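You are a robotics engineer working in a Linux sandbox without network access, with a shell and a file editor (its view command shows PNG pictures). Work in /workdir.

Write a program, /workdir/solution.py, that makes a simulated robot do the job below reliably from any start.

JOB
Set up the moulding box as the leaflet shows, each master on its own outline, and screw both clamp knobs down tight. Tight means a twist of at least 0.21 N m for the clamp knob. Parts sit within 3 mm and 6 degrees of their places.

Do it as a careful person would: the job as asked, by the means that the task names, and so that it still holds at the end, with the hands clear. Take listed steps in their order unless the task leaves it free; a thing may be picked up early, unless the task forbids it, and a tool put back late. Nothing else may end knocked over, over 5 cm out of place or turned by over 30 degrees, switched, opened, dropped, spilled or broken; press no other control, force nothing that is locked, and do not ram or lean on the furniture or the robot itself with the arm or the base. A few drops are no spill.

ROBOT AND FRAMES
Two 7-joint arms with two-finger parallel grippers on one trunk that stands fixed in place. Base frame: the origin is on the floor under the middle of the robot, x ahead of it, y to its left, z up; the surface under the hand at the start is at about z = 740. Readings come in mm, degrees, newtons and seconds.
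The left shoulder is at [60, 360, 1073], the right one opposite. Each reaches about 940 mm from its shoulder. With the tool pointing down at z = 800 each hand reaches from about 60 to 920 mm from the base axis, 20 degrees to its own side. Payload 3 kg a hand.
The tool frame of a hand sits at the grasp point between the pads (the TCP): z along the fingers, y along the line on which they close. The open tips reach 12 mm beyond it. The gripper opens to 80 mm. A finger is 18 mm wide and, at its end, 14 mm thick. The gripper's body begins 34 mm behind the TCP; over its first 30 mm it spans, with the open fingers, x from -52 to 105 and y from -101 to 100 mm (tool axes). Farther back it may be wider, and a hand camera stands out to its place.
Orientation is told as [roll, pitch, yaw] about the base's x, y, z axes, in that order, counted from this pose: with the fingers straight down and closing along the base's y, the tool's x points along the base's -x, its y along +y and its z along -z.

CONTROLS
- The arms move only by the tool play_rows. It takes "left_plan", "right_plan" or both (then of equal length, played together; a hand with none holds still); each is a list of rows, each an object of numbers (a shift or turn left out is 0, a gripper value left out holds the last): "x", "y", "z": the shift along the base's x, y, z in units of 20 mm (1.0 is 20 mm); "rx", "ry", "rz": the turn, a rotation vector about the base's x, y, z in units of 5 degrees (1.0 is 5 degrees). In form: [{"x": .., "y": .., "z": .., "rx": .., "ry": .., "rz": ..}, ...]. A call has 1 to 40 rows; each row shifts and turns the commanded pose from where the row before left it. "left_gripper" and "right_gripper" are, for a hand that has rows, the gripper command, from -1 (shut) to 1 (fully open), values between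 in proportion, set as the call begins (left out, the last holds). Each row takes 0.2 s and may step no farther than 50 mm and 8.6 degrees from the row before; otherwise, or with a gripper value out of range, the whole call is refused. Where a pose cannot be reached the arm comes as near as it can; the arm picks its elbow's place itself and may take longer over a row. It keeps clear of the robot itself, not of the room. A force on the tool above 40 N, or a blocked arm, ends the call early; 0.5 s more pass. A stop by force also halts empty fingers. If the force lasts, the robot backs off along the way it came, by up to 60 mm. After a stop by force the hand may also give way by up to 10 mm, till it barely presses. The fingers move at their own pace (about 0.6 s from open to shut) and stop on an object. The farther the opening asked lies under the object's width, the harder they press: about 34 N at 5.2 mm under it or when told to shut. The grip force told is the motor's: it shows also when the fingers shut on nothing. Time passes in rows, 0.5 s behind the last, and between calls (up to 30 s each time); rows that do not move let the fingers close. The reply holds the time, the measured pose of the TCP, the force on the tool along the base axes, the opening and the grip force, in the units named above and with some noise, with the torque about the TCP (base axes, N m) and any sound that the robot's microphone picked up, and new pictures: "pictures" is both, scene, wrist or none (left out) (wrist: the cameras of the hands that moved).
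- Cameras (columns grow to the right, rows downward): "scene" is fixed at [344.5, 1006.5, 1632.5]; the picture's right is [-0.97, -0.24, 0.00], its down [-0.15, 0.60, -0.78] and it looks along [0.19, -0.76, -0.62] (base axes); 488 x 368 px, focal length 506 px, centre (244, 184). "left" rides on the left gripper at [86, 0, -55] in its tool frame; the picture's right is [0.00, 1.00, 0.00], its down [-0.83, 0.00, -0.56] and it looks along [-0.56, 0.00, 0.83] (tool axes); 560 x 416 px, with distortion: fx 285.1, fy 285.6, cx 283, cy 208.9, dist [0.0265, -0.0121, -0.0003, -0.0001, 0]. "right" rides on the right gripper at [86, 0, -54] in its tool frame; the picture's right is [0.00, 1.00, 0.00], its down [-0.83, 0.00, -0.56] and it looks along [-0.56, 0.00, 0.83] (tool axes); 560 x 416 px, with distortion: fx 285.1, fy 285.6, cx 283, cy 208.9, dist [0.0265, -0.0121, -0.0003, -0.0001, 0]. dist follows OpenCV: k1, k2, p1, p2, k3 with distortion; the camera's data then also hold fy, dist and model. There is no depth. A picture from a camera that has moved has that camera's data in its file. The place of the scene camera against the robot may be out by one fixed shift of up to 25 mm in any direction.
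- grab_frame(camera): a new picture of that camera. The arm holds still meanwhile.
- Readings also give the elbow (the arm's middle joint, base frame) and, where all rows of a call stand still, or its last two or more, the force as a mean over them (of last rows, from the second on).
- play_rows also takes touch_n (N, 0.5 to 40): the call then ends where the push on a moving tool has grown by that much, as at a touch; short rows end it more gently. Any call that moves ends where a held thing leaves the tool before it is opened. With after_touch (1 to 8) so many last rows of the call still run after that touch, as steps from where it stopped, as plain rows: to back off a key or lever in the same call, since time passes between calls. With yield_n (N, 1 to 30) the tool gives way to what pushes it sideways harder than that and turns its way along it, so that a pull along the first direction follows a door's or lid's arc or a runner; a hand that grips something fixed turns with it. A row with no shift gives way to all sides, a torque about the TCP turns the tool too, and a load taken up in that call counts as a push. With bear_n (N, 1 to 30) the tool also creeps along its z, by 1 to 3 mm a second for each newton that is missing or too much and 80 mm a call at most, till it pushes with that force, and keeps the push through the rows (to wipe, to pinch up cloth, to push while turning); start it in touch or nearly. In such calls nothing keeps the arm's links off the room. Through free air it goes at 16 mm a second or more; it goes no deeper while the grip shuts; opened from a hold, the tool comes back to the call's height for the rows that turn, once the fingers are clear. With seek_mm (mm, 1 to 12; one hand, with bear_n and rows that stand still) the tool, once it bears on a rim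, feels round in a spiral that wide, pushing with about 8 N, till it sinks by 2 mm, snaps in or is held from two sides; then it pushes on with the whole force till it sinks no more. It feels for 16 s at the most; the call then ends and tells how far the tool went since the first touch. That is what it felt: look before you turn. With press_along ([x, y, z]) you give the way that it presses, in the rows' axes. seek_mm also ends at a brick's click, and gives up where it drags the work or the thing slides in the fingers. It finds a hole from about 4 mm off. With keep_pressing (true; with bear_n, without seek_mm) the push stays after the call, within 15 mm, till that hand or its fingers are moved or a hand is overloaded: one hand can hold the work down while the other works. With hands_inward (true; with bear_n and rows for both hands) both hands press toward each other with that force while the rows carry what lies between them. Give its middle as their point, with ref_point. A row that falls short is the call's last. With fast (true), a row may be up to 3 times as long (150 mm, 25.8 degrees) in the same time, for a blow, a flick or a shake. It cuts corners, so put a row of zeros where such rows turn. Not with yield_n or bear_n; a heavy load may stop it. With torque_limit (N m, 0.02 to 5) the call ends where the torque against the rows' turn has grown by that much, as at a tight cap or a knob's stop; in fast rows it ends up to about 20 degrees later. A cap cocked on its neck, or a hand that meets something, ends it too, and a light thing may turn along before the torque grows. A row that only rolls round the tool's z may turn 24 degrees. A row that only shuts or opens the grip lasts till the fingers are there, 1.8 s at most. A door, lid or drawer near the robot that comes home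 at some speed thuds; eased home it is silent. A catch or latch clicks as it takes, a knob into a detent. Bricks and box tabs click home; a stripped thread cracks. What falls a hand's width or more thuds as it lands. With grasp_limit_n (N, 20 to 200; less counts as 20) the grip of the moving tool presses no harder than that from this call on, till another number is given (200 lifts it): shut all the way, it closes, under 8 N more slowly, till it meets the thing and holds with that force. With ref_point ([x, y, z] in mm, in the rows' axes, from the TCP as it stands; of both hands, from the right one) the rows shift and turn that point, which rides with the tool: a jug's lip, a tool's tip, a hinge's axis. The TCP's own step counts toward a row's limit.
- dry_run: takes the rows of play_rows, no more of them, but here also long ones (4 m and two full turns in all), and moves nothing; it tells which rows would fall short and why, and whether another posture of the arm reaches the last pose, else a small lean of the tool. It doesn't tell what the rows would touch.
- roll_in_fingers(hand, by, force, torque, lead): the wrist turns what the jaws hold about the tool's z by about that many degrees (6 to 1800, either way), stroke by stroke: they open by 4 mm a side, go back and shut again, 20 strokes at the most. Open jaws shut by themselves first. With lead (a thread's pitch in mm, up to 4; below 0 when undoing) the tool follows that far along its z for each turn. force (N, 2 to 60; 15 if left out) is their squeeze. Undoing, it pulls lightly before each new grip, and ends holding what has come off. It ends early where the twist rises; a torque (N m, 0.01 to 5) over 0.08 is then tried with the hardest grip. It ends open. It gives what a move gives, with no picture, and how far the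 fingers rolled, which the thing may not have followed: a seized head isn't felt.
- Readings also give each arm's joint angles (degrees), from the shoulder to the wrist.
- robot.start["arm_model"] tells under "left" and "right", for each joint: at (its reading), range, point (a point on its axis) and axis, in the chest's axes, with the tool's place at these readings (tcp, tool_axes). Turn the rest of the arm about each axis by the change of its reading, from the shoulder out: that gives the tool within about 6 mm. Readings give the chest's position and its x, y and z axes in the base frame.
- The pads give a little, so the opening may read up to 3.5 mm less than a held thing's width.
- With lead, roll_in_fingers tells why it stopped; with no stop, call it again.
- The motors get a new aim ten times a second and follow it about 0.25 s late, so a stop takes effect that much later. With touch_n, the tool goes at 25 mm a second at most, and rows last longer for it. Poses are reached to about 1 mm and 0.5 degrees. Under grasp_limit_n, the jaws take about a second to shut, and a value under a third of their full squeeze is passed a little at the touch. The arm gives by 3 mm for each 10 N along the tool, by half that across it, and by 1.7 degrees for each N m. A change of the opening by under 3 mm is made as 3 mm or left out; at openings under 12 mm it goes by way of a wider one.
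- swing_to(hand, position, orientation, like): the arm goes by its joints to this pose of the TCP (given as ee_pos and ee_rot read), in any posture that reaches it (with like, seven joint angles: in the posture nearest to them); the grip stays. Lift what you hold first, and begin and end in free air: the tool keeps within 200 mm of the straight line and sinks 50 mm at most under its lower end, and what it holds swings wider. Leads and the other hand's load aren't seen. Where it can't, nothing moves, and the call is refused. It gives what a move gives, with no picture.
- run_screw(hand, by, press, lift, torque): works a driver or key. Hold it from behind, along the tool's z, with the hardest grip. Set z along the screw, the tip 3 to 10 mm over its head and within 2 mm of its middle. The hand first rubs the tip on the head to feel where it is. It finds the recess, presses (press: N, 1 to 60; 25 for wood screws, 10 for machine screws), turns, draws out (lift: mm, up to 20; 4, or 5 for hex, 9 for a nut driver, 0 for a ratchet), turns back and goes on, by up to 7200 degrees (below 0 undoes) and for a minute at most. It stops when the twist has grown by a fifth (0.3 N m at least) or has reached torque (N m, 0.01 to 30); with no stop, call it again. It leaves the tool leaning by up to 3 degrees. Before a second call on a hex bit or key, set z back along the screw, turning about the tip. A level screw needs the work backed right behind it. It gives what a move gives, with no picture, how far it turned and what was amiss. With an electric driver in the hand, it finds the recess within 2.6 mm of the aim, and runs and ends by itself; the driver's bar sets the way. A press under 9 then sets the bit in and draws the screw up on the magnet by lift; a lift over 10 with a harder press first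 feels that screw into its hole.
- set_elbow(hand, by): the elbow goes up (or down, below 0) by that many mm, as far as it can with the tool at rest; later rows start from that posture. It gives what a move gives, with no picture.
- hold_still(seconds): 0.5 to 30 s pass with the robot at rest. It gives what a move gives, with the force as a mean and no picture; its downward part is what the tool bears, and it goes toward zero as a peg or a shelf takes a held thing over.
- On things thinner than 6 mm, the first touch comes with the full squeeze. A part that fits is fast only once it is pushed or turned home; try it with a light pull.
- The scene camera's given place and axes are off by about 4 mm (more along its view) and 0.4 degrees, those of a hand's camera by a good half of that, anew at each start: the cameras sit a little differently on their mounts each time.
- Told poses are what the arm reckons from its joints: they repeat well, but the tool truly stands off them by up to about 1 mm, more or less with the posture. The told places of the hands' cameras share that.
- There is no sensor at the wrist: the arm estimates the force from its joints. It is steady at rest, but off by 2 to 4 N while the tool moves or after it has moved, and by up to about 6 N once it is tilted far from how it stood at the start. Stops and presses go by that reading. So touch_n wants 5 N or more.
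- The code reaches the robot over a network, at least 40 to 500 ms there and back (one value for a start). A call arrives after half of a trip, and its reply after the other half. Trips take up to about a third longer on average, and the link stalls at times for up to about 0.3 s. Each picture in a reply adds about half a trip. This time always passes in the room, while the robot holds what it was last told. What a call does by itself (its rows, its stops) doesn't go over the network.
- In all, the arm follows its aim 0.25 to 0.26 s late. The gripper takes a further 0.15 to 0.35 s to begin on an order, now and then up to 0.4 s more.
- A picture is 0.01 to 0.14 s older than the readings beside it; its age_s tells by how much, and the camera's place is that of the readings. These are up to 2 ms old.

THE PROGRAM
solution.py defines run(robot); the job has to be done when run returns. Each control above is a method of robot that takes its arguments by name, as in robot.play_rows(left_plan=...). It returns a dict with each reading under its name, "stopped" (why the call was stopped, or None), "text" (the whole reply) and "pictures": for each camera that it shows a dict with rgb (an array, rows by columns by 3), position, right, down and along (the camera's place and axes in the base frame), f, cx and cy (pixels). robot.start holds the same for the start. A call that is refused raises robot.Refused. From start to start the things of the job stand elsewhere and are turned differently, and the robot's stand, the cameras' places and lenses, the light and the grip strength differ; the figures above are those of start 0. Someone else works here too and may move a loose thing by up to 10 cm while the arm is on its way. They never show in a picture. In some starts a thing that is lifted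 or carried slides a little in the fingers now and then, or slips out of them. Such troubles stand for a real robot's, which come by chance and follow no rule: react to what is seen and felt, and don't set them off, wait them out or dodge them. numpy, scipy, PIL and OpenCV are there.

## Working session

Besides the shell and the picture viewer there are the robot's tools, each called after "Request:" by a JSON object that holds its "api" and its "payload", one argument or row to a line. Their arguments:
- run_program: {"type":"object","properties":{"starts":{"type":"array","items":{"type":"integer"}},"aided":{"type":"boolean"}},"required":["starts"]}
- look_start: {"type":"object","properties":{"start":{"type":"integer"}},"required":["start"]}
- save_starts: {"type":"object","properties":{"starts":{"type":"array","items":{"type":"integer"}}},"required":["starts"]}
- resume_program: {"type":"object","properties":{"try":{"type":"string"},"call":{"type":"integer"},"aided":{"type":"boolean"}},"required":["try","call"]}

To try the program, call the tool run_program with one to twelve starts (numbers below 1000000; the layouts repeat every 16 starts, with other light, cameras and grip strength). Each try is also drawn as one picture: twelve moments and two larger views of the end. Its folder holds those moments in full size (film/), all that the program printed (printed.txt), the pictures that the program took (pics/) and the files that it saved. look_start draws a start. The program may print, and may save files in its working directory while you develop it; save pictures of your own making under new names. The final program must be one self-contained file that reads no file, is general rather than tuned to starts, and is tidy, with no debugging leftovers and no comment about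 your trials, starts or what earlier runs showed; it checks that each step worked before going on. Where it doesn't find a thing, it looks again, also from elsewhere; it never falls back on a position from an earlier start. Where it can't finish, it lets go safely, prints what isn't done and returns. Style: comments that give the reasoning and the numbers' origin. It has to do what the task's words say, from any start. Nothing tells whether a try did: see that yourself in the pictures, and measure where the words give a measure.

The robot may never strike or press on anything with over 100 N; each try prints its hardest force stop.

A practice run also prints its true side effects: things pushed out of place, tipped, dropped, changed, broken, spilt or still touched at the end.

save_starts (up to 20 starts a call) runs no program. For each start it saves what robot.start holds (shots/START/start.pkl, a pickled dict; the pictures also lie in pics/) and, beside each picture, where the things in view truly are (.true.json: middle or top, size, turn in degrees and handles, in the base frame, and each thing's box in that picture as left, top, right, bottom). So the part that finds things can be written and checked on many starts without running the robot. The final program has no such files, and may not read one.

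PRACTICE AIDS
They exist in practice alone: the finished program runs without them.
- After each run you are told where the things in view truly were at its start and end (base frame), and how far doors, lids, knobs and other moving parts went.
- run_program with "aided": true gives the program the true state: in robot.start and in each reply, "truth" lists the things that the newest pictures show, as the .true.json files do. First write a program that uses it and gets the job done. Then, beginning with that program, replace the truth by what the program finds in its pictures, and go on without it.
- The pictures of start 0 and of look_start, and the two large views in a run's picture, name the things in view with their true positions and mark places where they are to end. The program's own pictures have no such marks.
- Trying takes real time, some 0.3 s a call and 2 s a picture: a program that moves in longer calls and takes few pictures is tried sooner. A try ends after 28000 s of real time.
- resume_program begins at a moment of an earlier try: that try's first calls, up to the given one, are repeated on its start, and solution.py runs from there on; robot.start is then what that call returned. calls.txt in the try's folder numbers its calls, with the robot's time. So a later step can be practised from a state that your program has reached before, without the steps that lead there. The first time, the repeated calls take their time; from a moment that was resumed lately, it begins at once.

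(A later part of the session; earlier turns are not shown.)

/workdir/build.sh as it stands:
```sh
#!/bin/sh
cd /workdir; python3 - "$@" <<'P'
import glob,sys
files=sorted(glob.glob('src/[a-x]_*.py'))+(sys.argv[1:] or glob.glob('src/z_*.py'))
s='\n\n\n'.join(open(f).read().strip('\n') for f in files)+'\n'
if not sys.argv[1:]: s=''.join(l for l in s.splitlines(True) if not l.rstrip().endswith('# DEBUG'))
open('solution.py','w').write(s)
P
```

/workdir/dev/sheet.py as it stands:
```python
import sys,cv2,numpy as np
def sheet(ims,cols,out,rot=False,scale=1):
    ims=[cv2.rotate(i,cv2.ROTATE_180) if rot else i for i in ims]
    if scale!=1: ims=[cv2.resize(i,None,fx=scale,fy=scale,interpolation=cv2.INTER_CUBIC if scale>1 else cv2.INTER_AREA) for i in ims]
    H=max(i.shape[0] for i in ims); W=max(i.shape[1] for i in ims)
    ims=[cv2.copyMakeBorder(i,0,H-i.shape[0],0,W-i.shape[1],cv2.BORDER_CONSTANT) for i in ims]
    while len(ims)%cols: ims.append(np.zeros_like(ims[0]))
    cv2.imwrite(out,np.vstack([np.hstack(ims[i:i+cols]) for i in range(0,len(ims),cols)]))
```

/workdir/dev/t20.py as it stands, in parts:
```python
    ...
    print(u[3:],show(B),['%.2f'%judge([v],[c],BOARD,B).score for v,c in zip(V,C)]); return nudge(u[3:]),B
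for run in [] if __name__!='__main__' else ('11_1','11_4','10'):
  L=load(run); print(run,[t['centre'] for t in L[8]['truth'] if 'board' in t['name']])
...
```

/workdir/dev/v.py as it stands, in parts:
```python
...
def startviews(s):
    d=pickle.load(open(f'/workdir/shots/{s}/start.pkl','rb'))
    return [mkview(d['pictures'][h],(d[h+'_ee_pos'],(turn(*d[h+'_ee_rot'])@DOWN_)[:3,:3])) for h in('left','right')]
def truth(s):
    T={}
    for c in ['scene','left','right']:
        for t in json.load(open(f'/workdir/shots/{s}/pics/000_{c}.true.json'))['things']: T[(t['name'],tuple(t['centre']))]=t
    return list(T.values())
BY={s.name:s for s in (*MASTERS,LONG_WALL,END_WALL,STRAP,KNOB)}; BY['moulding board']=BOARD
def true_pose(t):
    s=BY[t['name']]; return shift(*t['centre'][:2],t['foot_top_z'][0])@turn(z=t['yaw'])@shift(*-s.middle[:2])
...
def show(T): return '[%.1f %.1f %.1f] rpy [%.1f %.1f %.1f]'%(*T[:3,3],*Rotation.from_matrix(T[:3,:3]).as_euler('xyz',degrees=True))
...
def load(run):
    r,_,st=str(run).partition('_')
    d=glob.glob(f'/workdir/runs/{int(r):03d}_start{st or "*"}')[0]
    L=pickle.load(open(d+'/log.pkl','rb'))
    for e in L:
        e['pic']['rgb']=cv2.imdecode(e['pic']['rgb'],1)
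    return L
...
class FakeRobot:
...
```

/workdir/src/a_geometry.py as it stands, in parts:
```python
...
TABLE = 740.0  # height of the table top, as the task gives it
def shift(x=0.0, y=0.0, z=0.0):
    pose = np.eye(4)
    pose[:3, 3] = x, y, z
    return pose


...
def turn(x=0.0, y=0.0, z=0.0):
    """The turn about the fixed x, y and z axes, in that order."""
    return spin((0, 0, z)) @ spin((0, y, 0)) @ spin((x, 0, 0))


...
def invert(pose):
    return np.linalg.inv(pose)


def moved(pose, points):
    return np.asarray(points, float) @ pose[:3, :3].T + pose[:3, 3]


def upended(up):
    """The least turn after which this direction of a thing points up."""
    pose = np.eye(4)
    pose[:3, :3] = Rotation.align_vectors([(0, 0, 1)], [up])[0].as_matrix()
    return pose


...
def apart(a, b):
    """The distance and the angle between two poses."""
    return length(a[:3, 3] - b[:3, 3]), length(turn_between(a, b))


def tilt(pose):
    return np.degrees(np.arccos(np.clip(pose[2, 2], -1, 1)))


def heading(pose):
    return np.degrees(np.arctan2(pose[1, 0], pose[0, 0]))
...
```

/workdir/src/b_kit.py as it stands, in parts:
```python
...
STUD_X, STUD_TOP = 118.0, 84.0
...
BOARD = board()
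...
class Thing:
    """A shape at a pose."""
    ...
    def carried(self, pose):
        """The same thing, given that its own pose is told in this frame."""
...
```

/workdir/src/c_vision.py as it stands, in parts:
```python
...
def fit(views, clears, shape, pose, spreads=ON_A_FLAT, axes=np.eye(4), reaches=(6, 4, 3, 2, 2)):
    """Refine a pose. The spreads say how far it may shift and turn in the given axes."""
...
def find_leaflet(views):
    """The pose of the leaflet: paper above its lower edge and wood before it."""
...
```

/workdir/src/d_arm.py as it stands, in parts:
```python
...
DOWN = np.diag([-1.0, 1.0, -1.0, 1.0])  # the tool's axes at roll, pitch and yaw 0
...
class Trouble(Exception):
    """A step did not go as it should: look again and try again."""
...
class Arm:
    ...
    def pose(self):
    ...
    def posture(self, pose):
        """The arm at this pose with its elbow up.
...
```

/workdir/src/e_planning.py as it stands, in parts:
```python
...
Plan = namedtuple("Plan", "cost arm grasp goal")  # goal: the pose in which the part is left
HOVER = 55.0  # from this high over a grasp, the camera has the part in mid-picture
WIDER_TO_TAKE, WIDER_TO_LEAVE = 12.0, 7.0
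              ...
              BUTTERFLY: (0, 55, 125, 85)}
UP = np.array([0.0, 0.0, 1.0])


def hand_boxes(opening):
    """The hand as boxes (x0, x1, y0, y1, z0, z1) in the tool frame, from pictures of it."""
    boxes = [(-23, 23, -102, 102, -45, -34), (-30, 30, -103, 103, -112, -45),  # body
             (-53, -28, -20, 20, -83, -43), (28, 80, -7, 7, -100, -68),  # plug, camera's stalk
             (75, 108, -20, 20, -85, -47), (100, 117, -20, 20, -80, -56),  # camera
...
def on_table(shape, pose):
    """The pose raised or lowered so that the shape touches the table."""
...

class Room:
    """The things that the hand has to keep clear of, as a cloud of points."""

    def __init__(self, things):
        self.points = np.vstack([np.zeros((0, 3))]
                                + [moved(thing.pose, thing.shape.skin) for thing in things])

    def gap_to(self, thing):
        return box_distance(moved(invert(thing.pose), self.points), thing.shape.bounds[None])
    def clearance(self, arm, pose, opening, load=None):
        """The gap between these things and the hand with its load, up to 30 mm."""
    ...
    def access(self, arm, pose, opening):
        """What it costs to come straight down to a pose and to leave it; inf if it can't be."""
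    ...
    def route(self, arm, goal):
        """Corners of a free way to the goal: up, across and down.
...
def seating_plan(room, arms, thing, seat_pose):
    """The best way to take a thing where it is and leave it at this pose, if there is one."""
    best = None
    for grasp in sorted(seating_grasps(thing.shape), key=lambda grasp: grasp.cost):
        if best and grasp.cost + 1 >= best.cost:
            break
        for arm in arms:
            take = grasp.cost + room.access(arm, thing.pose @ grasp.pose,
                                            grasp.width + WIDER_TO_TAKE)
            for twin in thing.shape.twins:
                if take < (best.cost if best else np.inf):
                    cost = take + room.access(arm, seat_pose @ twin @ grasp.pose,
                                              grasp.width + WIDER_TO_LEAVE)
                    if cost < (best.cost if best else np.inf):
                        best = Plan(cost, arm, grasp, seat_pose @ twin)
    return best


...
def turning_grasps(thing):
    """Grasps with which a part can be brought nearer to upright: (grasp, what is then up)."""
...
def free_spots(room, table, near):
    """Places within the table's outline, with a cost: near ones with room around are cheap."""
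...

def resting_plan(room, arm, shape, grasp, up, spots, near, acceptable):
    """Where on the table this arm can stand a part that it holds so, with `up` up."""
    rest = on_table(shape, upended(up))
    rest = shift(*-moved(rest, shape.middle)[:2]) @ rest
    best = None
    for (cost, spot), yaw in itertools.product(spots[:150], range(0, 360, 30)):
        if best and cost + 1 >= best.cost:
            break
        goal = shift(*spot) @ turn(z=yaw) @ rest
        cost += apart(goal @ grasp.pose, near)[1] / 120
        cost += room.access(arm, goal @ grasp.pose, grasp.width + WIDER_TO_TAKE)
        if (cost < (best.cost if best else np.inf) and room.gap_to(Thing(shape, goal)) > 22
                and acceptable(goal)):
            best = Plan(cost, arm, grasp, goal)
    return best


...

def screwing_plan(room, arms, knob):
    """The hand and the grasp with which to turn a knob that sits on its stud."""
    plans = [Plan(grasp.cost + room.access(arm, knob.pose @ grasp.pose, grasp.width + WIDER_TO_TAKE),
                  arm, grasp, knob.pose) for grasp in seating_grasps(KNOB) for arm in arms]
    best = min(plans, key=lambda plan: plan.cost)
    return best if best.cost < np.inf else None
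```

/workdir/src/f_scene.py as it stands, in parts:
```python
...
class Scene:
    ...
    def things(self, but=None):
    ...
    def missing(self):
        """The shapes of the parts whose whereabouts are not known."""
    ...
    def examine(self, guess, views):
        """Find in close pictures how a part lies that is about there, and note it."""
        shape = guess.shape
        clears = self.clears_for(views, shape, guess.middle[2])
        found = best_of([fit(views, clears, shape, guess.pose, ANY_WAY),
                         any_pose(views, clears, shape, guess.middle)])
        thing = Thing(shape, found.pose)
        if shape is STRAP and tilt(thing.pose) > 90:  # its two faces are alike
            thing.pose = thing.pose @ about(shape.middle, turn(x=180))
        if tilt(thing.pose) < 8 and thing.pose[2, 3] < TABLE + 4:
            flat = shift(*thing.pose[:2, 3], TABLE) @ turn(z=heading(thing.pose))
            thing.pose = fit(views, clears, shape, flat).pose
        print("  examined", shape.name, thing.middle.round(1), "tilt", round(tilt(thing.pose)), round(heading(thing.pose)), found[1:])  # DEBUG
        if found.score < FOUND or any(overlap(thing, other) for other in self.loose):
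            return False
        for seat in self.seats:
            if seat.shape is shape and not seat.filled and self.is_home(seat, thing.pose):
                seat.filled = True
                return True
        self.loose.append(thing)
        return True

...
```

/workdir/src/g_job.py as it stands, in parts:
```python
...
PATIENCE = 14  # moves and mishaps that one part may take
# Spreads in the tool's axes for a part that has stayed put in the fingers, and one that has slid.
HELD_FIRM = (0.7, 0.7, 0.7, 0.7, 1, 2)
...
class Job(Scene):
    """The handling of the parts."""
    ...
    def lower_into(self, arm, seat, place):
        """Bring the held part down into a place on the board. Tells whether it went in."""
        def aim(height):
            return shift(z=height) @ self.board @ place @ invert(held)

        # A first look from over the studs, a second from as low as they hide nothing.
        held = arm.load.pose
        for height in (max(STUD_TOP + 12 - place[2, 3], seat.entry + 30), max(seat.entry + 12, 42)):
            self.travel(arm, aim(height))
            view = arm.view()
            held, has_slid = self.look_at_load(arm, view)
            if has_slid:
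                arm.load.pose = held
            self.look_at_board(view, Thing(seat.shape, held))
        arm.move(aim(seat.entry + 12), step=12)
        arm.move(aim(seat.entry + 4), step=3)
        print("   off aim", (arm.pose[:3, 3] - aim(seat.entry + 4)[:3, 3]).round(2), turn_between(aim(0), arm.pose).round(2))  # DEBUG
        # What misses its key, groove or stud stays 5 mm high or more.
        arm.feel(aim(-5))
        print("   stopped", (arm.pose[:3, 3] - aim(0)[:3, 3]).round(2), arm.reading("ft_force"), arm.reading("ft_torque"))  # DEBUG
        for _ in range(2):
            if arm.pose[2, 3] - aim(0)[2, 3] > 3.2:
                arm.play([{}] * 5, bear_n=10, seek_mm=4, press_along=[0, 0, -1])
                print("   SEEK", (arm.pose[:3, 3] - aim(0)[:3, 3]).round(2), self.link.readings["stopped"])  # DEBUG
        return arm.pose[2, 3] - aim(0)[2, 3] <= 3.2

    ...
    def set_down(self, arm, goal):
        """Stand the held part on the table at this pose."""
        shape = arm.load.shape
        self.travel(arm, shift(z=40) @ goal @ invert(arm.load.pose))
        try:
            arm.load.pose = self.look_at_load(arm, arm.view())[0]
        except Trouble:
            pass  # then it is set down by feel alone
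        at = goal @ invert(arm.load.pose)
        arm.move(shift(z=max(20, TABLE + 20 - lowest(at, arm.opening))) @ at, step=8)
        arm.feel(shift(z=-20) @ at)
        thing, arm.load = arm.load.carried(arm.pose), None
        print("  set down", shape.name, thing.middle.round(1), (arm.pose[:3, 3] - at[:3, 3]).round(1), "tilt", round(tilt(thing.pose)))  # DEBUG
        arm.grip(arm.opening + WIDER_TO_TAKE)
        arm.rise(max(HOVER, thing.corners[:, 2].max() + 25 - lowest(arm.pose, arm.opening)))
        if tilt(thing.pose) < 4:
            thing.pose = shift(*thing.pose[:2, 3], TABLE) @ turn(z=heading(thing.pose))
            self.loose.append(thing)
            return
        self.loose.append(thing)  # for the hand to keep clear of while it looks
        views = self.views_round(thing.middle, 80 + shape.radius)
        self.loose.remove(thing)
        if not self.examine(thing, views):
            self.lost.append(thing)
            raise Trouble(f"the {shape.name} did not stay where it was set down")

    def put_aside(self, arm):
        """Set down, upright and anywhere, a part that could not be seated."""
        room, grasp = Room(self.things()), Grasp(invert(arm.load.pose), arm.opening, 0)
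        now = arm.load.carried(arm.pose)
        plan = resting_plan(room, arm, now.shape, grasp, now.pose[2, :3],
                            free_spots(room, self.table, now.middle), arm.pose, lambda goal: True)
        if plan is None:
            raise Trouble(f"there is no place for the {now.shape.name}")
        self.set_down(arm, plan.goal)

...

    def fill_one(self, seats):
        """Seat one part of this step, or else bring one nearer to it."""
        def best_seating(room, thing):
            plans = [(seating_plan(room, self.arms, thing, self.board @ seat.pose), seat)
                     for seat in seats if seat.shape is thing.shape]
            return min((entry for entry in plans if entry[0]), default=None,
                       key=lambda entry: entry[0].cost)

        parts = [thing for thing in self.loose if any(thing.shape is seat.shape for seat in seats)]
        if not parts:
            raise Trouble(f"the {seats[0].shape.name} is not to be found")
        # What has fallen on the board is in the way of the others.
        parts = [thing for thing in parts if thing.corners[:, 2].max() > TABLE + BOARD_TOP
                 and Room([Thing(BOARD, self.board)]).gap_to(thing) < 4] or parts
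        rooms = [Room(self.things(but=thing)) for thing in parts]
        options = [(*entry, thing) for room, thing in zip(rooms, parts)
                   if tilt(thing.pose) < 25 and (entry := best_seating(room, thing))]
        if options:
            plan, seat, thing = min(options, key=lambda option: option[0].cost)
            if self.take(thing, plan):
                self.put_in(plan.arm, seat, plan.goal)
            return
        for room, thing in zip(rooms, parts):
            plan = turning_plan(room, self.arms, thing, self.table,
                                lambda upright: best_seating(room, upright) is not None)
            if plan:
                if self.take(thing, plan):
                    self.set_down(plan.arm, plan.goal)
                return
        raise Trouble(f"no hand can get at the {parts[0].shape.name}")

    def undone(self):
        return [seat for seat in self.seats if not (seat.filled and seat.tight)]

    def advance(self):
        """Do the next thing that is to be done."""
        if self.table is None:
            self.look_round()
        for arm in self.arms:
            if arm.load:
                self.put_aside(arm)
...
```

```bash
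cd /workdir/dev && cat > t22.py <<'E'
# offline: plan the whole job on the true layout
from v import *
np.set_printoptions(suppress=True,precision=1,linewidth=200)
def mkjob(s):
    j=Job(FakeRobot(s)); T=truth(s)
    j.board=true_pose([t for t in T if t['name']=='moulding board'][0])
    j.loose=[Thing(BY[t['name']],true_pose(t)) for t in T if t['name'] in BY and t['name']!='moulding board' and t['centre'][1]>-480]
    j.leaflet=find_leaflet(startviews(s))
    standing=np.vstack([t.corners for t in j.things()]); j.table=cv2.convexHull(standing[standing[:,2]<TABLE+6,:2].astype(np.float32))[:,0]
    return j
def goto(arm,P):
    arm.link.readings[arm.hand+'_ee_pos']=P[:3,3]; arm.link.readings[arm.hand+'_ee_rot']=Rotation.from_matrix((P@DOWN)[:3,:3]).as_euler('xyz',degrees=True)
def fake(j,verbose=True):
    def go(arm,P):
        r=Room(j.things()).route(arm,P); goto(arm,P); return len(r)
    def take(thing,plan):
        a=plan.arm; at=thing.pose@plan.grasp.pose; go(a,shift(z=HOVER)@at); j.loose.remove(thing); a.load=Thing(thing.shape,invert(plan.grasp.pose)); a.link.readings[a.hand+'_width']=plan.grasp.width; goto(a,shift(z=30)@at)
        p=a.posture(at); q=a.posture(plan.goal@plan.grasp.pose)
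        if verbose: print('  %-16s %-5s cost %4.1f lean %2.0f->%2.0f slack %3.0f %3.0f twist %4.0f %4.0f'%(thing.shape.name,a.hand,plan.cost,180-tilt(at),180-tilt(plan.goal@plan.grasp.pose),p.slack,q.slack,p.twist,q.twist),end=' ')
        return True
    def put_in(a,seat,goal):
        n=go(a,shift(z=max(STUD_TOP+12-seat.pose[2,3],seat.entry+30))@goal@invert(a.load.pose)); a.load=None; seat.filled=True; seat.pose=invert(j.board)@goal
        if verbose: print('route',n)
    def set_down(a,goal):
        n=go(a,shift(z=40)@goal@invert(a.load.pose)); sh=a.load.shape; a.load=None
        if tilt(goal)<45: goal=shift(*goal[:2,3],TABLE)@turn(z=heading(goal))
        j.loose.append(Thing(sh,goal)); print('SET DOWN',show(goal))
    def tighten(seat):
        room=Room(j.things(but=seat)); p=screwing_plan(room,j.arms,seat.carried(j.board)); seat.tight=True
        if p is None: print('  NO SCREW PLAN'); return
        at=p.goal@p.grasp.pose
        print('  screw',p.arm.hand,'lean %.0f slack %.0f'%(180-tilt(at),p.arm.posture(at).slack),'sweep clearance %.0f'%min(room.clearance(p.arm,shift(z=-8)@at@turn(z=y),48) for y in range(0,360,15)))
    j.take,j.put_in,j.set_down,j.tighten=take,put_in,set_down,tighten
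    j.find_missing=lambda:None
    for a in j.arms: goto(a,a.home)
if __name__=='__main__':
  for s in map(int,sys.argv[1:]):
    j=mkjob(s); print('start',s,show(j.board),'leaflet',show(j.leaflet),[m.name for m in j.missing()])
    for m in j.missing():
        j.loose.append(Thing(m,shift(*{0:(928,-202),10:(923,-336)}.get(s,(500,-400)),740)))
    fake(j); t0=time.time()
    for i in range(18):
        if not j.undone(): break
        try: j.advance()
        except Trouble as e: print('TROUBLE',e); break
    print('  cpu %.1f'%(time.time()-t0))
E
python3 t22.py 0 10 15 1
```

```text
start 0 [611.0 3.0 740.0] rpy [0.0 0.0 -99.0] leaflet [870.3 84.0 740.0] rpy [-0.0 0.0 -96.5] []
  butterfly master right cost  5.7 lean  0-> 0 slack 324 176 twist  -14    6 route 2
  frog master      right cost  6.4 lean  0-> 0 slack 208 102 twist    8   -1 route 2
  heart master     right cost 16.0 lean 20->20 slack  22  99 twist  144   -4 route 2
  long wall        left  cost  2.6 lean  0-> 0 slack 134 191 twist  -48  -22 route 2
  long wall        left  cost  4.2 lean  0-> 0 slack  52 119 twist  -41  -24 route 2
  end wall         left  cost  3.6 lean  0-> 0 slack 330 195 twist  -58   62 route 2
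  end wall         left  cost  4.6 lean  0-> 0 slack 202 123 twist  -36   76 route 2
  clamp strap      right cost  2.7 lean  0-> 0 slack 127 218 twist  -36   11 route 2
  clamp strap      left  cost 18.1 lean 30->30 slack 235 186 twist   15  103 route 2
  clamp knob       right cost  2.3 lean  0-> 0 slack  40 219 twist  -23   11 route 2
  screw right lean 0 slack 219 sweep clearance 2
  clamp knob       right cost  6.6 lean 50->50 slack   6 104 twist -147  -86 SET DOWN [788.2 -245.7 740.0] rpy [0.0 0.0 0.0]
  clamp knob       right cost  3.1 lean  0-> 0 slack  61  62 twist    6   -4 route 2
  screw left lean 0 slack 188 sweep clearance 2
  cpu 15.9
start 10 [792.0 -112.0 740.0] rpy [0.0 0.0 93.0] leaflet [945.5 52.5 740.0] rpy [-0.0 0.0 -102.6] []
  frog master      right cost  6.6 lean  0-> 0 slack 196  42 twist  -39   33 route 2
  heart master     right cost  6.9 lean  0-> 0 slack 312  29 twist  -27   59 route 2
  butterfly master right cost  9.4 lean 30->30 slack  14 123 twist  -60   64 SET DOWN [755.9 -357.0 740.0] rpy [0.0 0.0 -150.0]
  butterfly master right cost 11.4 lean 10->10 slack  72  20 twist  -20 -146 route 2
  long wall        left  cost 10.7 lean 20->20 slack 145  13 twist  -69  -24 route 2
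  long wall        left  cost  4.7 lean  0-> 0 slack  94  92 twist  -39  -63 SET DOWN [754.8 214.0 740.0] rpy [0.0 0.0 -120.0]
  long wall        right cost 18.1 lean 20->20 slack  15  14 twist  -14   50 route 2
  end wall         right cost  5.4 lean  0-> 0 slack  93  70 twist   -5  -55 route 2
  end wall         left  cost  7.7 lean 10->10 slack 202  26 twist  -72   82 route 2
  clamp strap      right cost  3.5 lean  0-> 0 slack 126  56 twist  -75   38 route 2
  clamp strap      left  cost  8.7 lean 10->10 slack  54  14 twist  -78  -23 route 2
  clamp knob       right cost  2.0 lean  0-> 0 slack 220  57 twist  -27   38 route 2
  screw right lean 0 slack 57 sweep clearance 2
  clamp knob       right cost 14.7 lean  3-> 3 slack 178   4 twist  -52  -39 route 2
  screw left lean 3 slack 10 sweep clearance 1
  cpu 30.5
start 15 [656.0 121.0 740.0] rpy [0.0 0.0 -8.0] leaflet [886.4 156.6 740.0] rpy [0.0 -0.0 -87.6] []
  frog master      right cost  7.1 lean  0-> 0 slack 187  70 twist   31   85 route 2
  butterfly master right cost 11.6 lean 20->20 slack  44  39 twist  -13 -107 route 2
  heart master     right cost  7.3 lean 30->30 slack  18  54 twist  -10 -108 SET DOWN [844.7 -171.1 740.0] rpy [0.0 0.0 -120.0]
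  heart master     right cost 12.9 lean 10->10 slack  22  27 twist  -31   61 route 2
  long wall        left  cost  2.5 lean  0-> 0 slack 193 173 twist  -62   63 route 2
  long wall        left  cost  3.5 lean  0-> 0 slack 126 192 twist  -61   56 route 2
  end wall         left  cost  3.7 lean  0-> 0 slack 256 250 twist  -51  -31 route 2
  end wall         left  cost  3.9 lean  0-> 0 slack 300  71 twist  -26  -31 route 2
  clamp strap      right cost  4.4 lean  0-> 0 slack  97 114 twist   55  -99 route 2
  clamp strap      left  cost  6.3 lean 20->20 slack 333 106 twist  -93   66 route 2
  clamp knob       left  cost  2.7 lean  0-> 0 slack  48 278 twist  -12   62 route 2
  screw left lean 0 slack 278 sweep clearance 2
  clamp knob       left  cost  4.7 lean  0-> 0 slack  50  49 twist  150   57 route 2
  screw left lean 0 slack 49 sweep clearance 2
  cpu 17.1
start 1 [653.0 40.0 740.0] rpy [0.0 0.0 -93.0] leaflet [806.2 59.4 740.0] rpy [-0.0 -0.0 -80.6] []
  heart master     right cost  6.8 lean  0-> 0 slack 313  85 twist   77  -27 route 2
  frog master      right cost  7.0 lean  0-> 0 slack 175  51 twist   88    5 route 2
  butterfly master right cost 10.9 lean  0-> 0 slack  15 116 twist   15  137 route 2
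  long wall        left  cost  2.5 lean  0-> 0 slack 138 174 twist  -44  -20 route 2
  long wall        left  cost  4.3 lean  0-> 0 slack 238 103 twist  -36  -23 route 2
  end wall         left  cost  3.7 lean  0-> 0 slack 287 181 twist  -48   64 route 2
  end wall         left  cost  4.3 lean  0-> 0 slack 362  70 twist  -24   76 route 2
  clamp strap      left  cost  2.6 lean  0-> 0 slack 319 172 twist  -22  -29 route 2
  clamp strap      left  cost  8.1 lean 20->20 slack 283  30 twist  106   -1 route 2
  clamp knob       right cost  2.0 lean  0-> 0 slack 258 155 twist  -54   16 route 2
  screw right lean 0 slack 155 sweep clearance 2
  clamp knob       left  cost  7.3 lean  0-> 0 slack   9 174 twist   -2  -29 route 2
  screw left lean 0 slack 174 sweep clearance 2
  cpu 9.8
```

```bash
cd /workdir/dev && sed -i "s/min(room.clearance(p.arm,shift(z=-8)/min(Room([Thing(LEAFLET,j.leaflet)]).clearance(p.arm,shift(z=-8)/" t22.py && (python3 t22.py 2 3 4 5 6 7 > /tmp/o1.txt & python3 t22.py 8 9 10 11 12 13 14 > /tmp/o2.txt; wait); cat /tmp/o1.txt /tmp/o2.txt | awk '/start|SET|TROUBLE|NO |cpu/ || (/sweep/ && $NF<30) || (/cost/ && substr($0,31,5)+0>12) || /route [3-9]/'
```

```text
start 2 [698.0 80.0 740.0] rpy [0.0 0.0 -90.0] leaflet [887.1 144.4 740.0] rpy [-0.0 -0.0 -88.0] []
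  clamp knob       right cost  7.8 lean 10->10 slack  27 233 twist  -55    1 SET DOWN [619.9 -189.3 740.0] rpy [0.0 0.0 90.0]
  cpu 19.8
start 3 [635.0 177.0 740.0] rpy [0.0 0.0 -117.0] leaflet [833.6 135.6 740.0] rpy [-0.0 -0.0 -100.1] []
  clamp knob       right cost  6.5 lean  0-> 0 slack  54  92 twist  -18  -24 SET DOWN [705.5 -75.4 740.0] rpy [0.0 0.0 -150.0]
  cpu 16.0
start 4 [722.0 141.0 740.0] rpy [0.0 0.0 -86.0] leaflet [893.7 134.9 740.0] rpy [-0.0 0.0 -91.2] []
  frog master      left  cost 12.6 lean 10->10 slack  21 107 twist  -74  102 route 2
  butterfly master right cost 14.2 lean 10->10 slack  64  11 twist   48 -117 route 2
  heart master     right cost 56.8 lean 30->30 slack 112   1 twist -128 -137 route 2
  cpu 8.8
start 5 [737.0 46.0 740.0] rpy [0.0 0.0 88.0] leaflet [911.3 39.0 740.0] rpy [0.0 0.0 -90.1] []
  butterfly master right cost 14.0 lean 20->20 slack  35  40 twist   21  -47 route 2
  cpu 9.5
start 6 [688.0 110.0 740.0] rpy [0.0 0.0 -86.0] leaflet [798.5 128.6 740.0] rpy [-0.0 0.0 -88.8] []
  clamp knob       right cost  5.7 lean  0-> 0 slack 110 133 twist   -3   -4 SET DOWN [688.3 -146.2 740.0] rpy [0.0 0.0 60.0]
  clamp knob       left  cost 42.9 lean  3-> 3 slack   1 175 twist   23  -33 route 3
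  cpu 17.8
start 7 [659.0 49.0 740.0] rpy [0.0 0.0 -93.0] leaflet [869.9 4.0 740.0] rpy [-0.0 -0.0 -91.7] []
  clamp knob       right cost 12.6 lean  3-> 3 slack  16  14 twist  106  120 route 2
  cpu 11.1
start 8 [714.0 -28.0 740.0] rpy [0.0 0.0 -94.0] leaflet [884.1 -18.0 740.0] rpy [-0.0 0.0 -99.4] []
  cpu 12.6
start 9 [671.0 199.0 740.0] rpy [0.0 0.0 86.0] leaflet [902.9 104.6 740.0] rpy [0.0 -0.0 -93.7] []
  butterfly master right cost 20.2 lean 30->30 slack  28  10 twist  -13  -71 route 2
  clamp knob       left  cost  2.7 lean  0-> 0 slack  48 186 twist  -59  -45 route 3
  cpu 8.2
start 10 [792.0 -112.0 740.0] rpy [0.0 0.0 93.0] leaflet [945.5 52.5 740.0] rpy [-0.0 0.0 -102.6] []
  butterfly master right cost  9.4 lean 30->30 slack  14 123 twist  -60   64 SET DOWN [755.9 -357.0 740.0] rpy [0.0 0.0 -150.0]
  long wall        left  cost  4.7 lean  0-> 0 slack  94  92 twist  -39  -63 SET DOWN [754.8 214.0 740.0] rpy [0.0 0.0 -120.0]
  long wall        right cost 18.1 lean 20->20 slack  15  14 twist  -14   50 route 2
  clamp knob       right cost 14.7 lean  3-> 3 slack 178   4 twist  -52  -39 route 2
  cpu 29.3
start 11 [764.0 177.0 740.0] rpy [0.0 0.0 -90.0] leaflet [942.9 194.8 740.0] rpy [-0.0 -0.0 -86.6] []
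  butterfly master left  cost 13.7 lean 20->20 slack  13  73 twist   38  -50 route 2
  frog master      right cost  7.7 lean  0-> 0 slack  73 108 twist   19   28 SET DOWN [721.8 -163.6 740.0] rpy [0.0 0.0 90.0]
  frog master      left  cost 17.8 lean 20->20 slack  12  24 twist -145   17 route 2
  clamp strap      right cost 16.8 lean 30->30 slack  13  21 twist   14 -141 route 4
  clamp knob       right cost  6.0 lean 10->10 slack  26 120 twist  -12  -53 SET DOWN [720.8 -103.5 740.0] rpy [0.0 0.0 90.0]
  clamp knob       left  cost 31.4 lean  3-> 3 slack   2  45 twist   50  -24 route 2
  cpu 26.2
start 12 [664.0 85.0 740.0] rpy [0.0 0.0 -102.0] leaflet [864.6 124.1 740.0] rpy [-0.0 0.0 -90.3] []
  clamp knob       right cost  8.3 lean  5-> 5 slack  28 231 twist  -41  -50 SET DOWN [607.7 -170.9 740.0] rpy [0.0 0.0 150.0]
  clamp knob       left  cost  3.5 lean  0-> 0 slack  36 158 twist  -61  -43 route 3
  cpu 25.8
start 13 [593.0 49.0 740.0] rpy [0.0 0.0 -91.0] leaflet [795.4 -19.4 740.0] rpy [-0.0 0.0 -97.0] []
  frog master      right cost 14.5 lean 30->30 slack 117  74 twist   23 -103 route 2
  cpu 9.8
start 14 [606.0 114.0 740.0] rpy [0.0 0.0 -89.0] leaflet [853.3 85.3 740.0] rpy [0.0 0.0 -93.8] ['clamp knob']
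  clamp strap      left  cost  7.9 lean  0-> 0 slack  20  35 twist   56   34 SET DOWN [784.6 108.9 740.0] rpy [0.0 0.0 -120.0]
  cpu 14.6
```

```bash
cd /workdir && python3 - <<'E'
def sub(f,a,b,n=1):
    s=open(f).read(); assert a in s,(f,a); open(f,'w').write(s.replace(a,b) if n==0 else s.replace(a,b,n))
f='src/e_planning.py'
s=open(f).read()
i=s.index('def resting_plan'); j=s.index('def screwing_plan')
s=s[:i]+'''def resting_plan(room, arm, shape, grasp, up, spots, near, cost_after=lambda goal: 0):
    """Where on the table this arm can best stand a part that it holds so, with `up` up."""
    rest = on_table(shape, upended(up))
    rest = shift(*-moved(rest, shape.middle)[:2]) @ rest
    plans = []
    for spot_cost, spot in spots[:150]:
        goals = [shift(*spot) @ turn(z=yaw) @ rest for yaw in range(0, 360, 30)]
        here = [Plan(spot_cost + apart(goal @ grasp.pose, near)[1] / 120
                     + room.access(arm, goal @ grasp.pose, grasp.width + WIDER_TO_TAKE),
                     arm, grasp, goal) for goal in goals if room.gap_to(Thing(shape, goal)) > 22]
        plans += sorted((plan for plan in here if plan.cost < np.inf), key=cost_of)[:4]
        if len(plans) >= 100:
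            break
    # Working out what comes after is slow, so only the likeliest are followed up.
    best = None
    for rank, plan in enumerate(sorted(plans, key=cost_of)[:40]):
        if best and (rank >= 12 or plan.cost + 4 >= best.cost):
            break
        cost = plan.cost + cost_after(plan.goal)
        if cost < cost_of(best):
            best = plan._replace(cost=cost)
    return best


def turning_plan(room, arms, thing, table, seating_cost):
    """The best way to stand a part elsewhere, more upright, so that the work can go on."""
    shape = thing.shape

    def cost_after(goal):
        if tilt(goal) < 45:
            return seating_cost(Thing(shape, upright(goal)))
        return min((grasp.cost + room.access(arm, goal @ grasp.pose, grasp.width + WIDER_TO_TAKE)
                    for grasp, _ in turning_grasps(Thing(shape, goal))[:40:2] for arm in arms),
                   default=np.inf)

    options = []
    for grasp, up in turning_grasps(thing):
        if len(options) >= 6 and grasp.cost + 1 >= options[-1][0]:
            break
        for arm in arms:
            cost = grasp.cost + room.access(arm, thing.pose @ grasp.pose,
                                            grasp.width + WIDER_TO_TAKE)
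            if cost < np.inf:
                options = sorted(options + [(cost, arm, grasp, up)], key=lambda entry: entry[0])[:6]
    spots = free_spots(room, table, HANDY)
    for cost, arm, grasp, up in options:
        plan = resting_plan(room, arm, shape, grasp, up, spots, thing.pose @ grasp.pose, cost_after)
        if plan:
            return plan._replace(cost=cost + plan.cost)
    return None


'''+s[j:]
s=s.replace('''UP = np.array([0.0, 0.0, 1.0])
''','''UP = np.array([0.0, 0.0, 1.0])
HANDY = np.array([540.0, 0.0])  # both arms reach this place on the table with ease


def cost_of(plan):
    return plan.cost if plan else np.inf
''')
s=s.replace('''class Room:''','''def upright(pose):
    """The pose set flat on the table."""
    return shift(*pose[:2, 3], TABLE) @ turn(z=heading(pose))


class Room:''')
s=s.replace('(best.cost if best else np.inf)','cost_of(best)').replace("if best and grasp.cost + 1 >= best.cost:","if grasp.cost + 1 >= cost_of(best):").replace("key=lambda grasp: grasp.cost","key=cost_of").replace("key=lambda plan: plan.cost","key=cost_of")
open(f,'w').write(s)
sub('src/f_scene.py','''            flat = shift(*thing.pose[:2, 3], TABLE) @ turn(z=heading(thing.pose))
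            thing.pose = fit(views, clears, shape, flat).pose''','''            thing.pose = fit(views, clears, shape, upright(thing.pose)).pose''')
f='src/g_job.py'
sub(f,'''            thing.pose = shift(*thing.pose[:2, 3], TABLE) @ turn(z=heading(thing.pose))
''','''            thing.pose = upright(thing.pose)
''')
sub(f,", arm.pose, lambda goal: True)",", arm.pose)")
s=open(f).read()
i=s.index('    def fill_one'); j=s.index('    def undone')
s=s[:i]+'''    def fill_one(self, seats):
        """Seat one part of this step, or else bring one nearer to that."""
        def seatings(room, thing):
            return {seat: seating_plan(room, self.arms, thing, self.board @ seat.pose)
                    for seat in seats if seat.shape is thing.shape and tilt(thing.pose) < 25}

        parts = [thing for thing in self.loose if any(thing.shape is seat.shape for seat in seats)]
        if not parts:
            raise Trouble(f"the {seats[0].shape.name} is not to be found")
        # What has fallen on the board is in the way of the others.
        plate = Room([Thing(BOARD, self.board)])
        parts = [thing for thing in parts if plate.gap_to(thing) < 4] or parts
        rooms = {thing: Room(self.things(but=thing)) for thing in parts}
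        plans = {(thing, seat): plan for thing in parts
                 for seat, plan in seatings(rooms[thing], thing).items()}

        def cost_with_twin(pair):
            twin = [cost_of(plan) for (thing, seat), plan in plans.items()
                    if thing is not pair[0] and seat is not pair[1] and thing.shape is pair[0].shape]
            return cost_of(plans[pair]) + 0.9 * min([*twin, 2 * AWKWARD])

        thing, seat = min(plans, key=cost_with_twin, default=(None, None))
        plan = plans.get((thing, seat))
        if cost_of(plan) > AWKWARD:
            for part, room in rooms.items():
                detour = turning_plan(room, self.arms, part, self.table, lambda stood, room=room: min(
                    map(cost_of, seatings(room, stood).values())))
                print("  detour", part.shape.name, round(cost_of(detour), 1), "direct", round(cost_of(plan), 1))  # DEBUG
                if cost_of(detour) < cost_of(plan) and (seat or not plan):
                    thing, seat, plan = part, None, detour
                    break
        if not plan:
            raise Trouble(f"no hand can get at the {parts[0].shape.name}")
        if self.take(thing, plan):
            if seat:
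                self.put_in(plan.arm, seat, plan.goal)
            else:
                self.set_down(plan.arm, plan.goal)

'''+s[j:]
s=s.replace(" and (seat or not plan):",":")
s=s.replace('''# Spreads in the tool's axes''','''AWKWARD = 20  # from this cost of a plan on, it may pay to set the part down and take it anew
# Spreads in the tool's axes''')
open(f,'w').write(s)
E
./build.sh dev/tail.py; cd dev;  (python3 t22.py 0 1 2 3 4 5 6 7 > /tmp/o1.txt & python3 t22.py 8 9 10 11 12 13 14 15 > /tmp/o2.txt; wait); cat /tmp/o1.txt /tmp/o2.txt | awk '/start|SET|TROUBLE|NO |cpu|detour/ || (/sweep/ && $NF<30) || (/cost/ && substr($0,31,5)+0>12) || /route [3-9]/'
```

```text
start 0 [611.0 3.0 740.0] rpy [0.0 0.0 -99.0] leaflet [870.3 84.0 740.0] rpy [-0.0 0.0 -96.5] []
  heart master     right cost 16.0 lean 20->20 slack  22  99 twist  144   -4 route 2
  clamp strap      left  cost 18.1 lean 30->30 slack 235 186 twist   15  103 route 2
  detour clamp knob 27.0 direct inf
  clamp knob       right cost 27.0 lean 50->50 slack   6 234 twist -147  -62 SET DOWN [638.2 -275.7 740.0] rpy [0.0 0.0 0.0]
  cpu 16.9
start 1 [653.0 40.0 740.0] rpy [0.0 0.0 -93.0] leaflet [806.2 59.4 740.0] rpy [-0.0 -0.0 -80.6] []
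  cpu 9.4
start 2 [698.0 80.0 740.0] rpy [0.0 0.0 -90.0] leaflet [887.1 144.4 740.0] rpy [-0.0 -0.0 -88.0] []
  clamp knob       right cost 14.8 lean  3-> 3 slack   4  87 twist  111   16 route 2
  cpu 9.6
start 3 [635.0 177.0 740.0] rpy [0.0 0.0 -117.0] leaflet [833.6 135.6 740.0] rpy [-0.0 -0.0 -100.1] []
  cpu 9.4
start 4 [722.0 141.0 740.0] rpy [0.0 0.0 -86.0] leaflet [893.7 134.9 740.0] rpy [-0.0 0.0 -91.2] []
  frog master      left  cost 12.6 lean 10->10 slack  21 107 twist  -74  102 route 2
  butterfly master right cost 14.2 lean 10->10 slack  64  11 twist   48 -117 route 2
  detour heart master 15.2 direct 56.8
  heart master     right cost 15.2 lean  0-> 0 slack  77 171 twist   -9   -9 SET DOWN [630.9 -102.5 740.0] rpy [0.0 0.0 -120.0]
  cpu 26.2
start 5 [737.0 46.0 740.0] rpy [0.0 0.0 88.0] leaflet [911.3 39.0 740.0] rpy [0.0 0.0 -90.1] []
  butterfly master right cost 14.0 lean 20->20 slack  35  40 twist   21  -47 route 2
  cpu 9.3
start 6 [688.0 110.0 740.0] rpy [0.0 0.0 -86.0] leaflet [798.5 128.6 740.0] rpy [-0.0 0.0 -88.8] []
  detour clamp knob 9.3 direct inf
  clamp knob       right cost  9.3 lean  0-> 0 slack 110 257 twist   -3  -12 SET DOWN [538.3 -116.2 740.0] rpy [0.0 0.0 60.0]
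  cpu 20.6
start 7 [659.0 49.0 740.0] rpy [0.0 0.0 -93.0] leaflet [869.9 4.0 740.0] rpy [-0.0 -0.0 -91.7] []
  cpu 11.6
start 8 [714.0 -28.0 740.0] rpy [0.0 0.0 -94.0] leaflet [884.1 -18.0 740.0] rpy [-0.0 0.0 -99.4] []
  cpu 12.3
start 9 [671.0 199.0 740.0] rpy [0.0 0.0 86.0] leaflet [902.9 104.6 740.0] rpy [0.0 -0.0 -93.7] []
  detour butterfly master 18.9 direct 20.2
  butterfly master right cost 18.9 lean 25->25 slack  23 215 twist  -55   66 SET DOWN [567.5 -54.2 740.0] rpy [0.0 0.0 150.0]
  clamp knob       left  cost  2.7 lean  0-> 0 slack  48 186 twist  -59  -45 route 3
  cpu 24.7
start 10 [792.0 -112.0 740.0] rpy [0.0 0.0 93.0] leaflet [945.5 52.5 740.0] rpy [-0.0 0.0 -102.6] []
  detour butterfly master 26.9 direct inf
  butterfly master right cost 26.9 lean 30->30 slack  14 167 twist  -60   74 SET DOWN [636.2 -86.3 740.0] rpy [0.0 0.0 -120.0]
  detour long wall 22.0 direct inf
  long wall        left  cost 22.0 lean  0-> 0 slack  94 194 twist  -39  -49 SET DOWN [604.8 94.0 740.0] rpy [0.0 0.0 -120.0]
  long wall        right cost 12.3 lean 10->10 slack 144   6 twist  -17   39 route 2
  clamp knob       right cost 14.7 lean  3-> 3 slack 178   4 twist  -52  -39 route 2
  cpu 37.7
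start 11 [764.0 177.0 740.0] rpy [0.0 0.0 -90.0] leaflet [942.9 194.8 740.0] rpy [-0.0 -0.0 -86.6] []
  butterfly master left  cost 13.7 lean 20->20 slack  13  73 twist   38  -50 route 2
  detour frog master 15.9 direct inf
  frog master      right cost 15.9 lean  0-> 0 slack  73 129 twist   19  -46 SET DOWN [631.3 -14.5 740.0] rpy [0.0 0.0 30.0]
  detour clamp knob 13.1 direct inf
  clamp knob       right cost 13.1 lean 10->10 slack  26 160 twist  -12  -17 SET DOWN [660.8 -73.5 740.0] rpy [0.0 0.0 120.0]
  cpu 41.5
start 12 [664.0 85.0 740.0] rpy [0.0 0.0 -102.0] leaflet [864.6 124.1 740.0] rpy [-0.0 0.0 -90.3] []
  detour clamp knob 11.5 direct inf
  clamp knob       right cost 11.5 lean  5-> 5 slack  28 243 twist  -41  -78 SET DOWN [487.7 9.1 740.0] rpy [0.0 0.0 150.0]
  cpu 21.8
start 13 [593.0 49.0 740.0] rpy [0.0 0.0 -91.0] leaflet [795.4 -19.4 740.0] rpy [-0.0 0.0 -97.0] []
  frog master      right cost 14.5 lean 30->30 slack 117  74 twist   23 -103 route 2
  cpu 10.7
start 14 [606.0 114.0 740.0] rpy [0.0 0.0 -89.0] leaflet [853.3 85.3 740.0] rpy [0.0 0.0 -93.8] ['clamp knob']
  detour clamp strap 15.0 direct inf
  clamp strap      left  cost 15.0 lean  0-> 0 slack  20 275 twist   56   56 SET DOWN [454.6 18.9 740.0] rpy [0.0 0.0 -120.0]
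  cpu 15.6
start 15 [656.0 121.0 740.0] rpy [0.0 0.0 -8.0] leaflet [886.4 156.6 740.0] rpy [0.0 -0.0 -87.6] []
  detour heart master 20.5 direct inf
  heart master     right cost 20.5 lean 30->30 slack  18 174 twist  -10   66 SET DOWN [604.3 -17.2 740.0] rpy [0.0 0.0 -30.0]
  cpu 25.1
```

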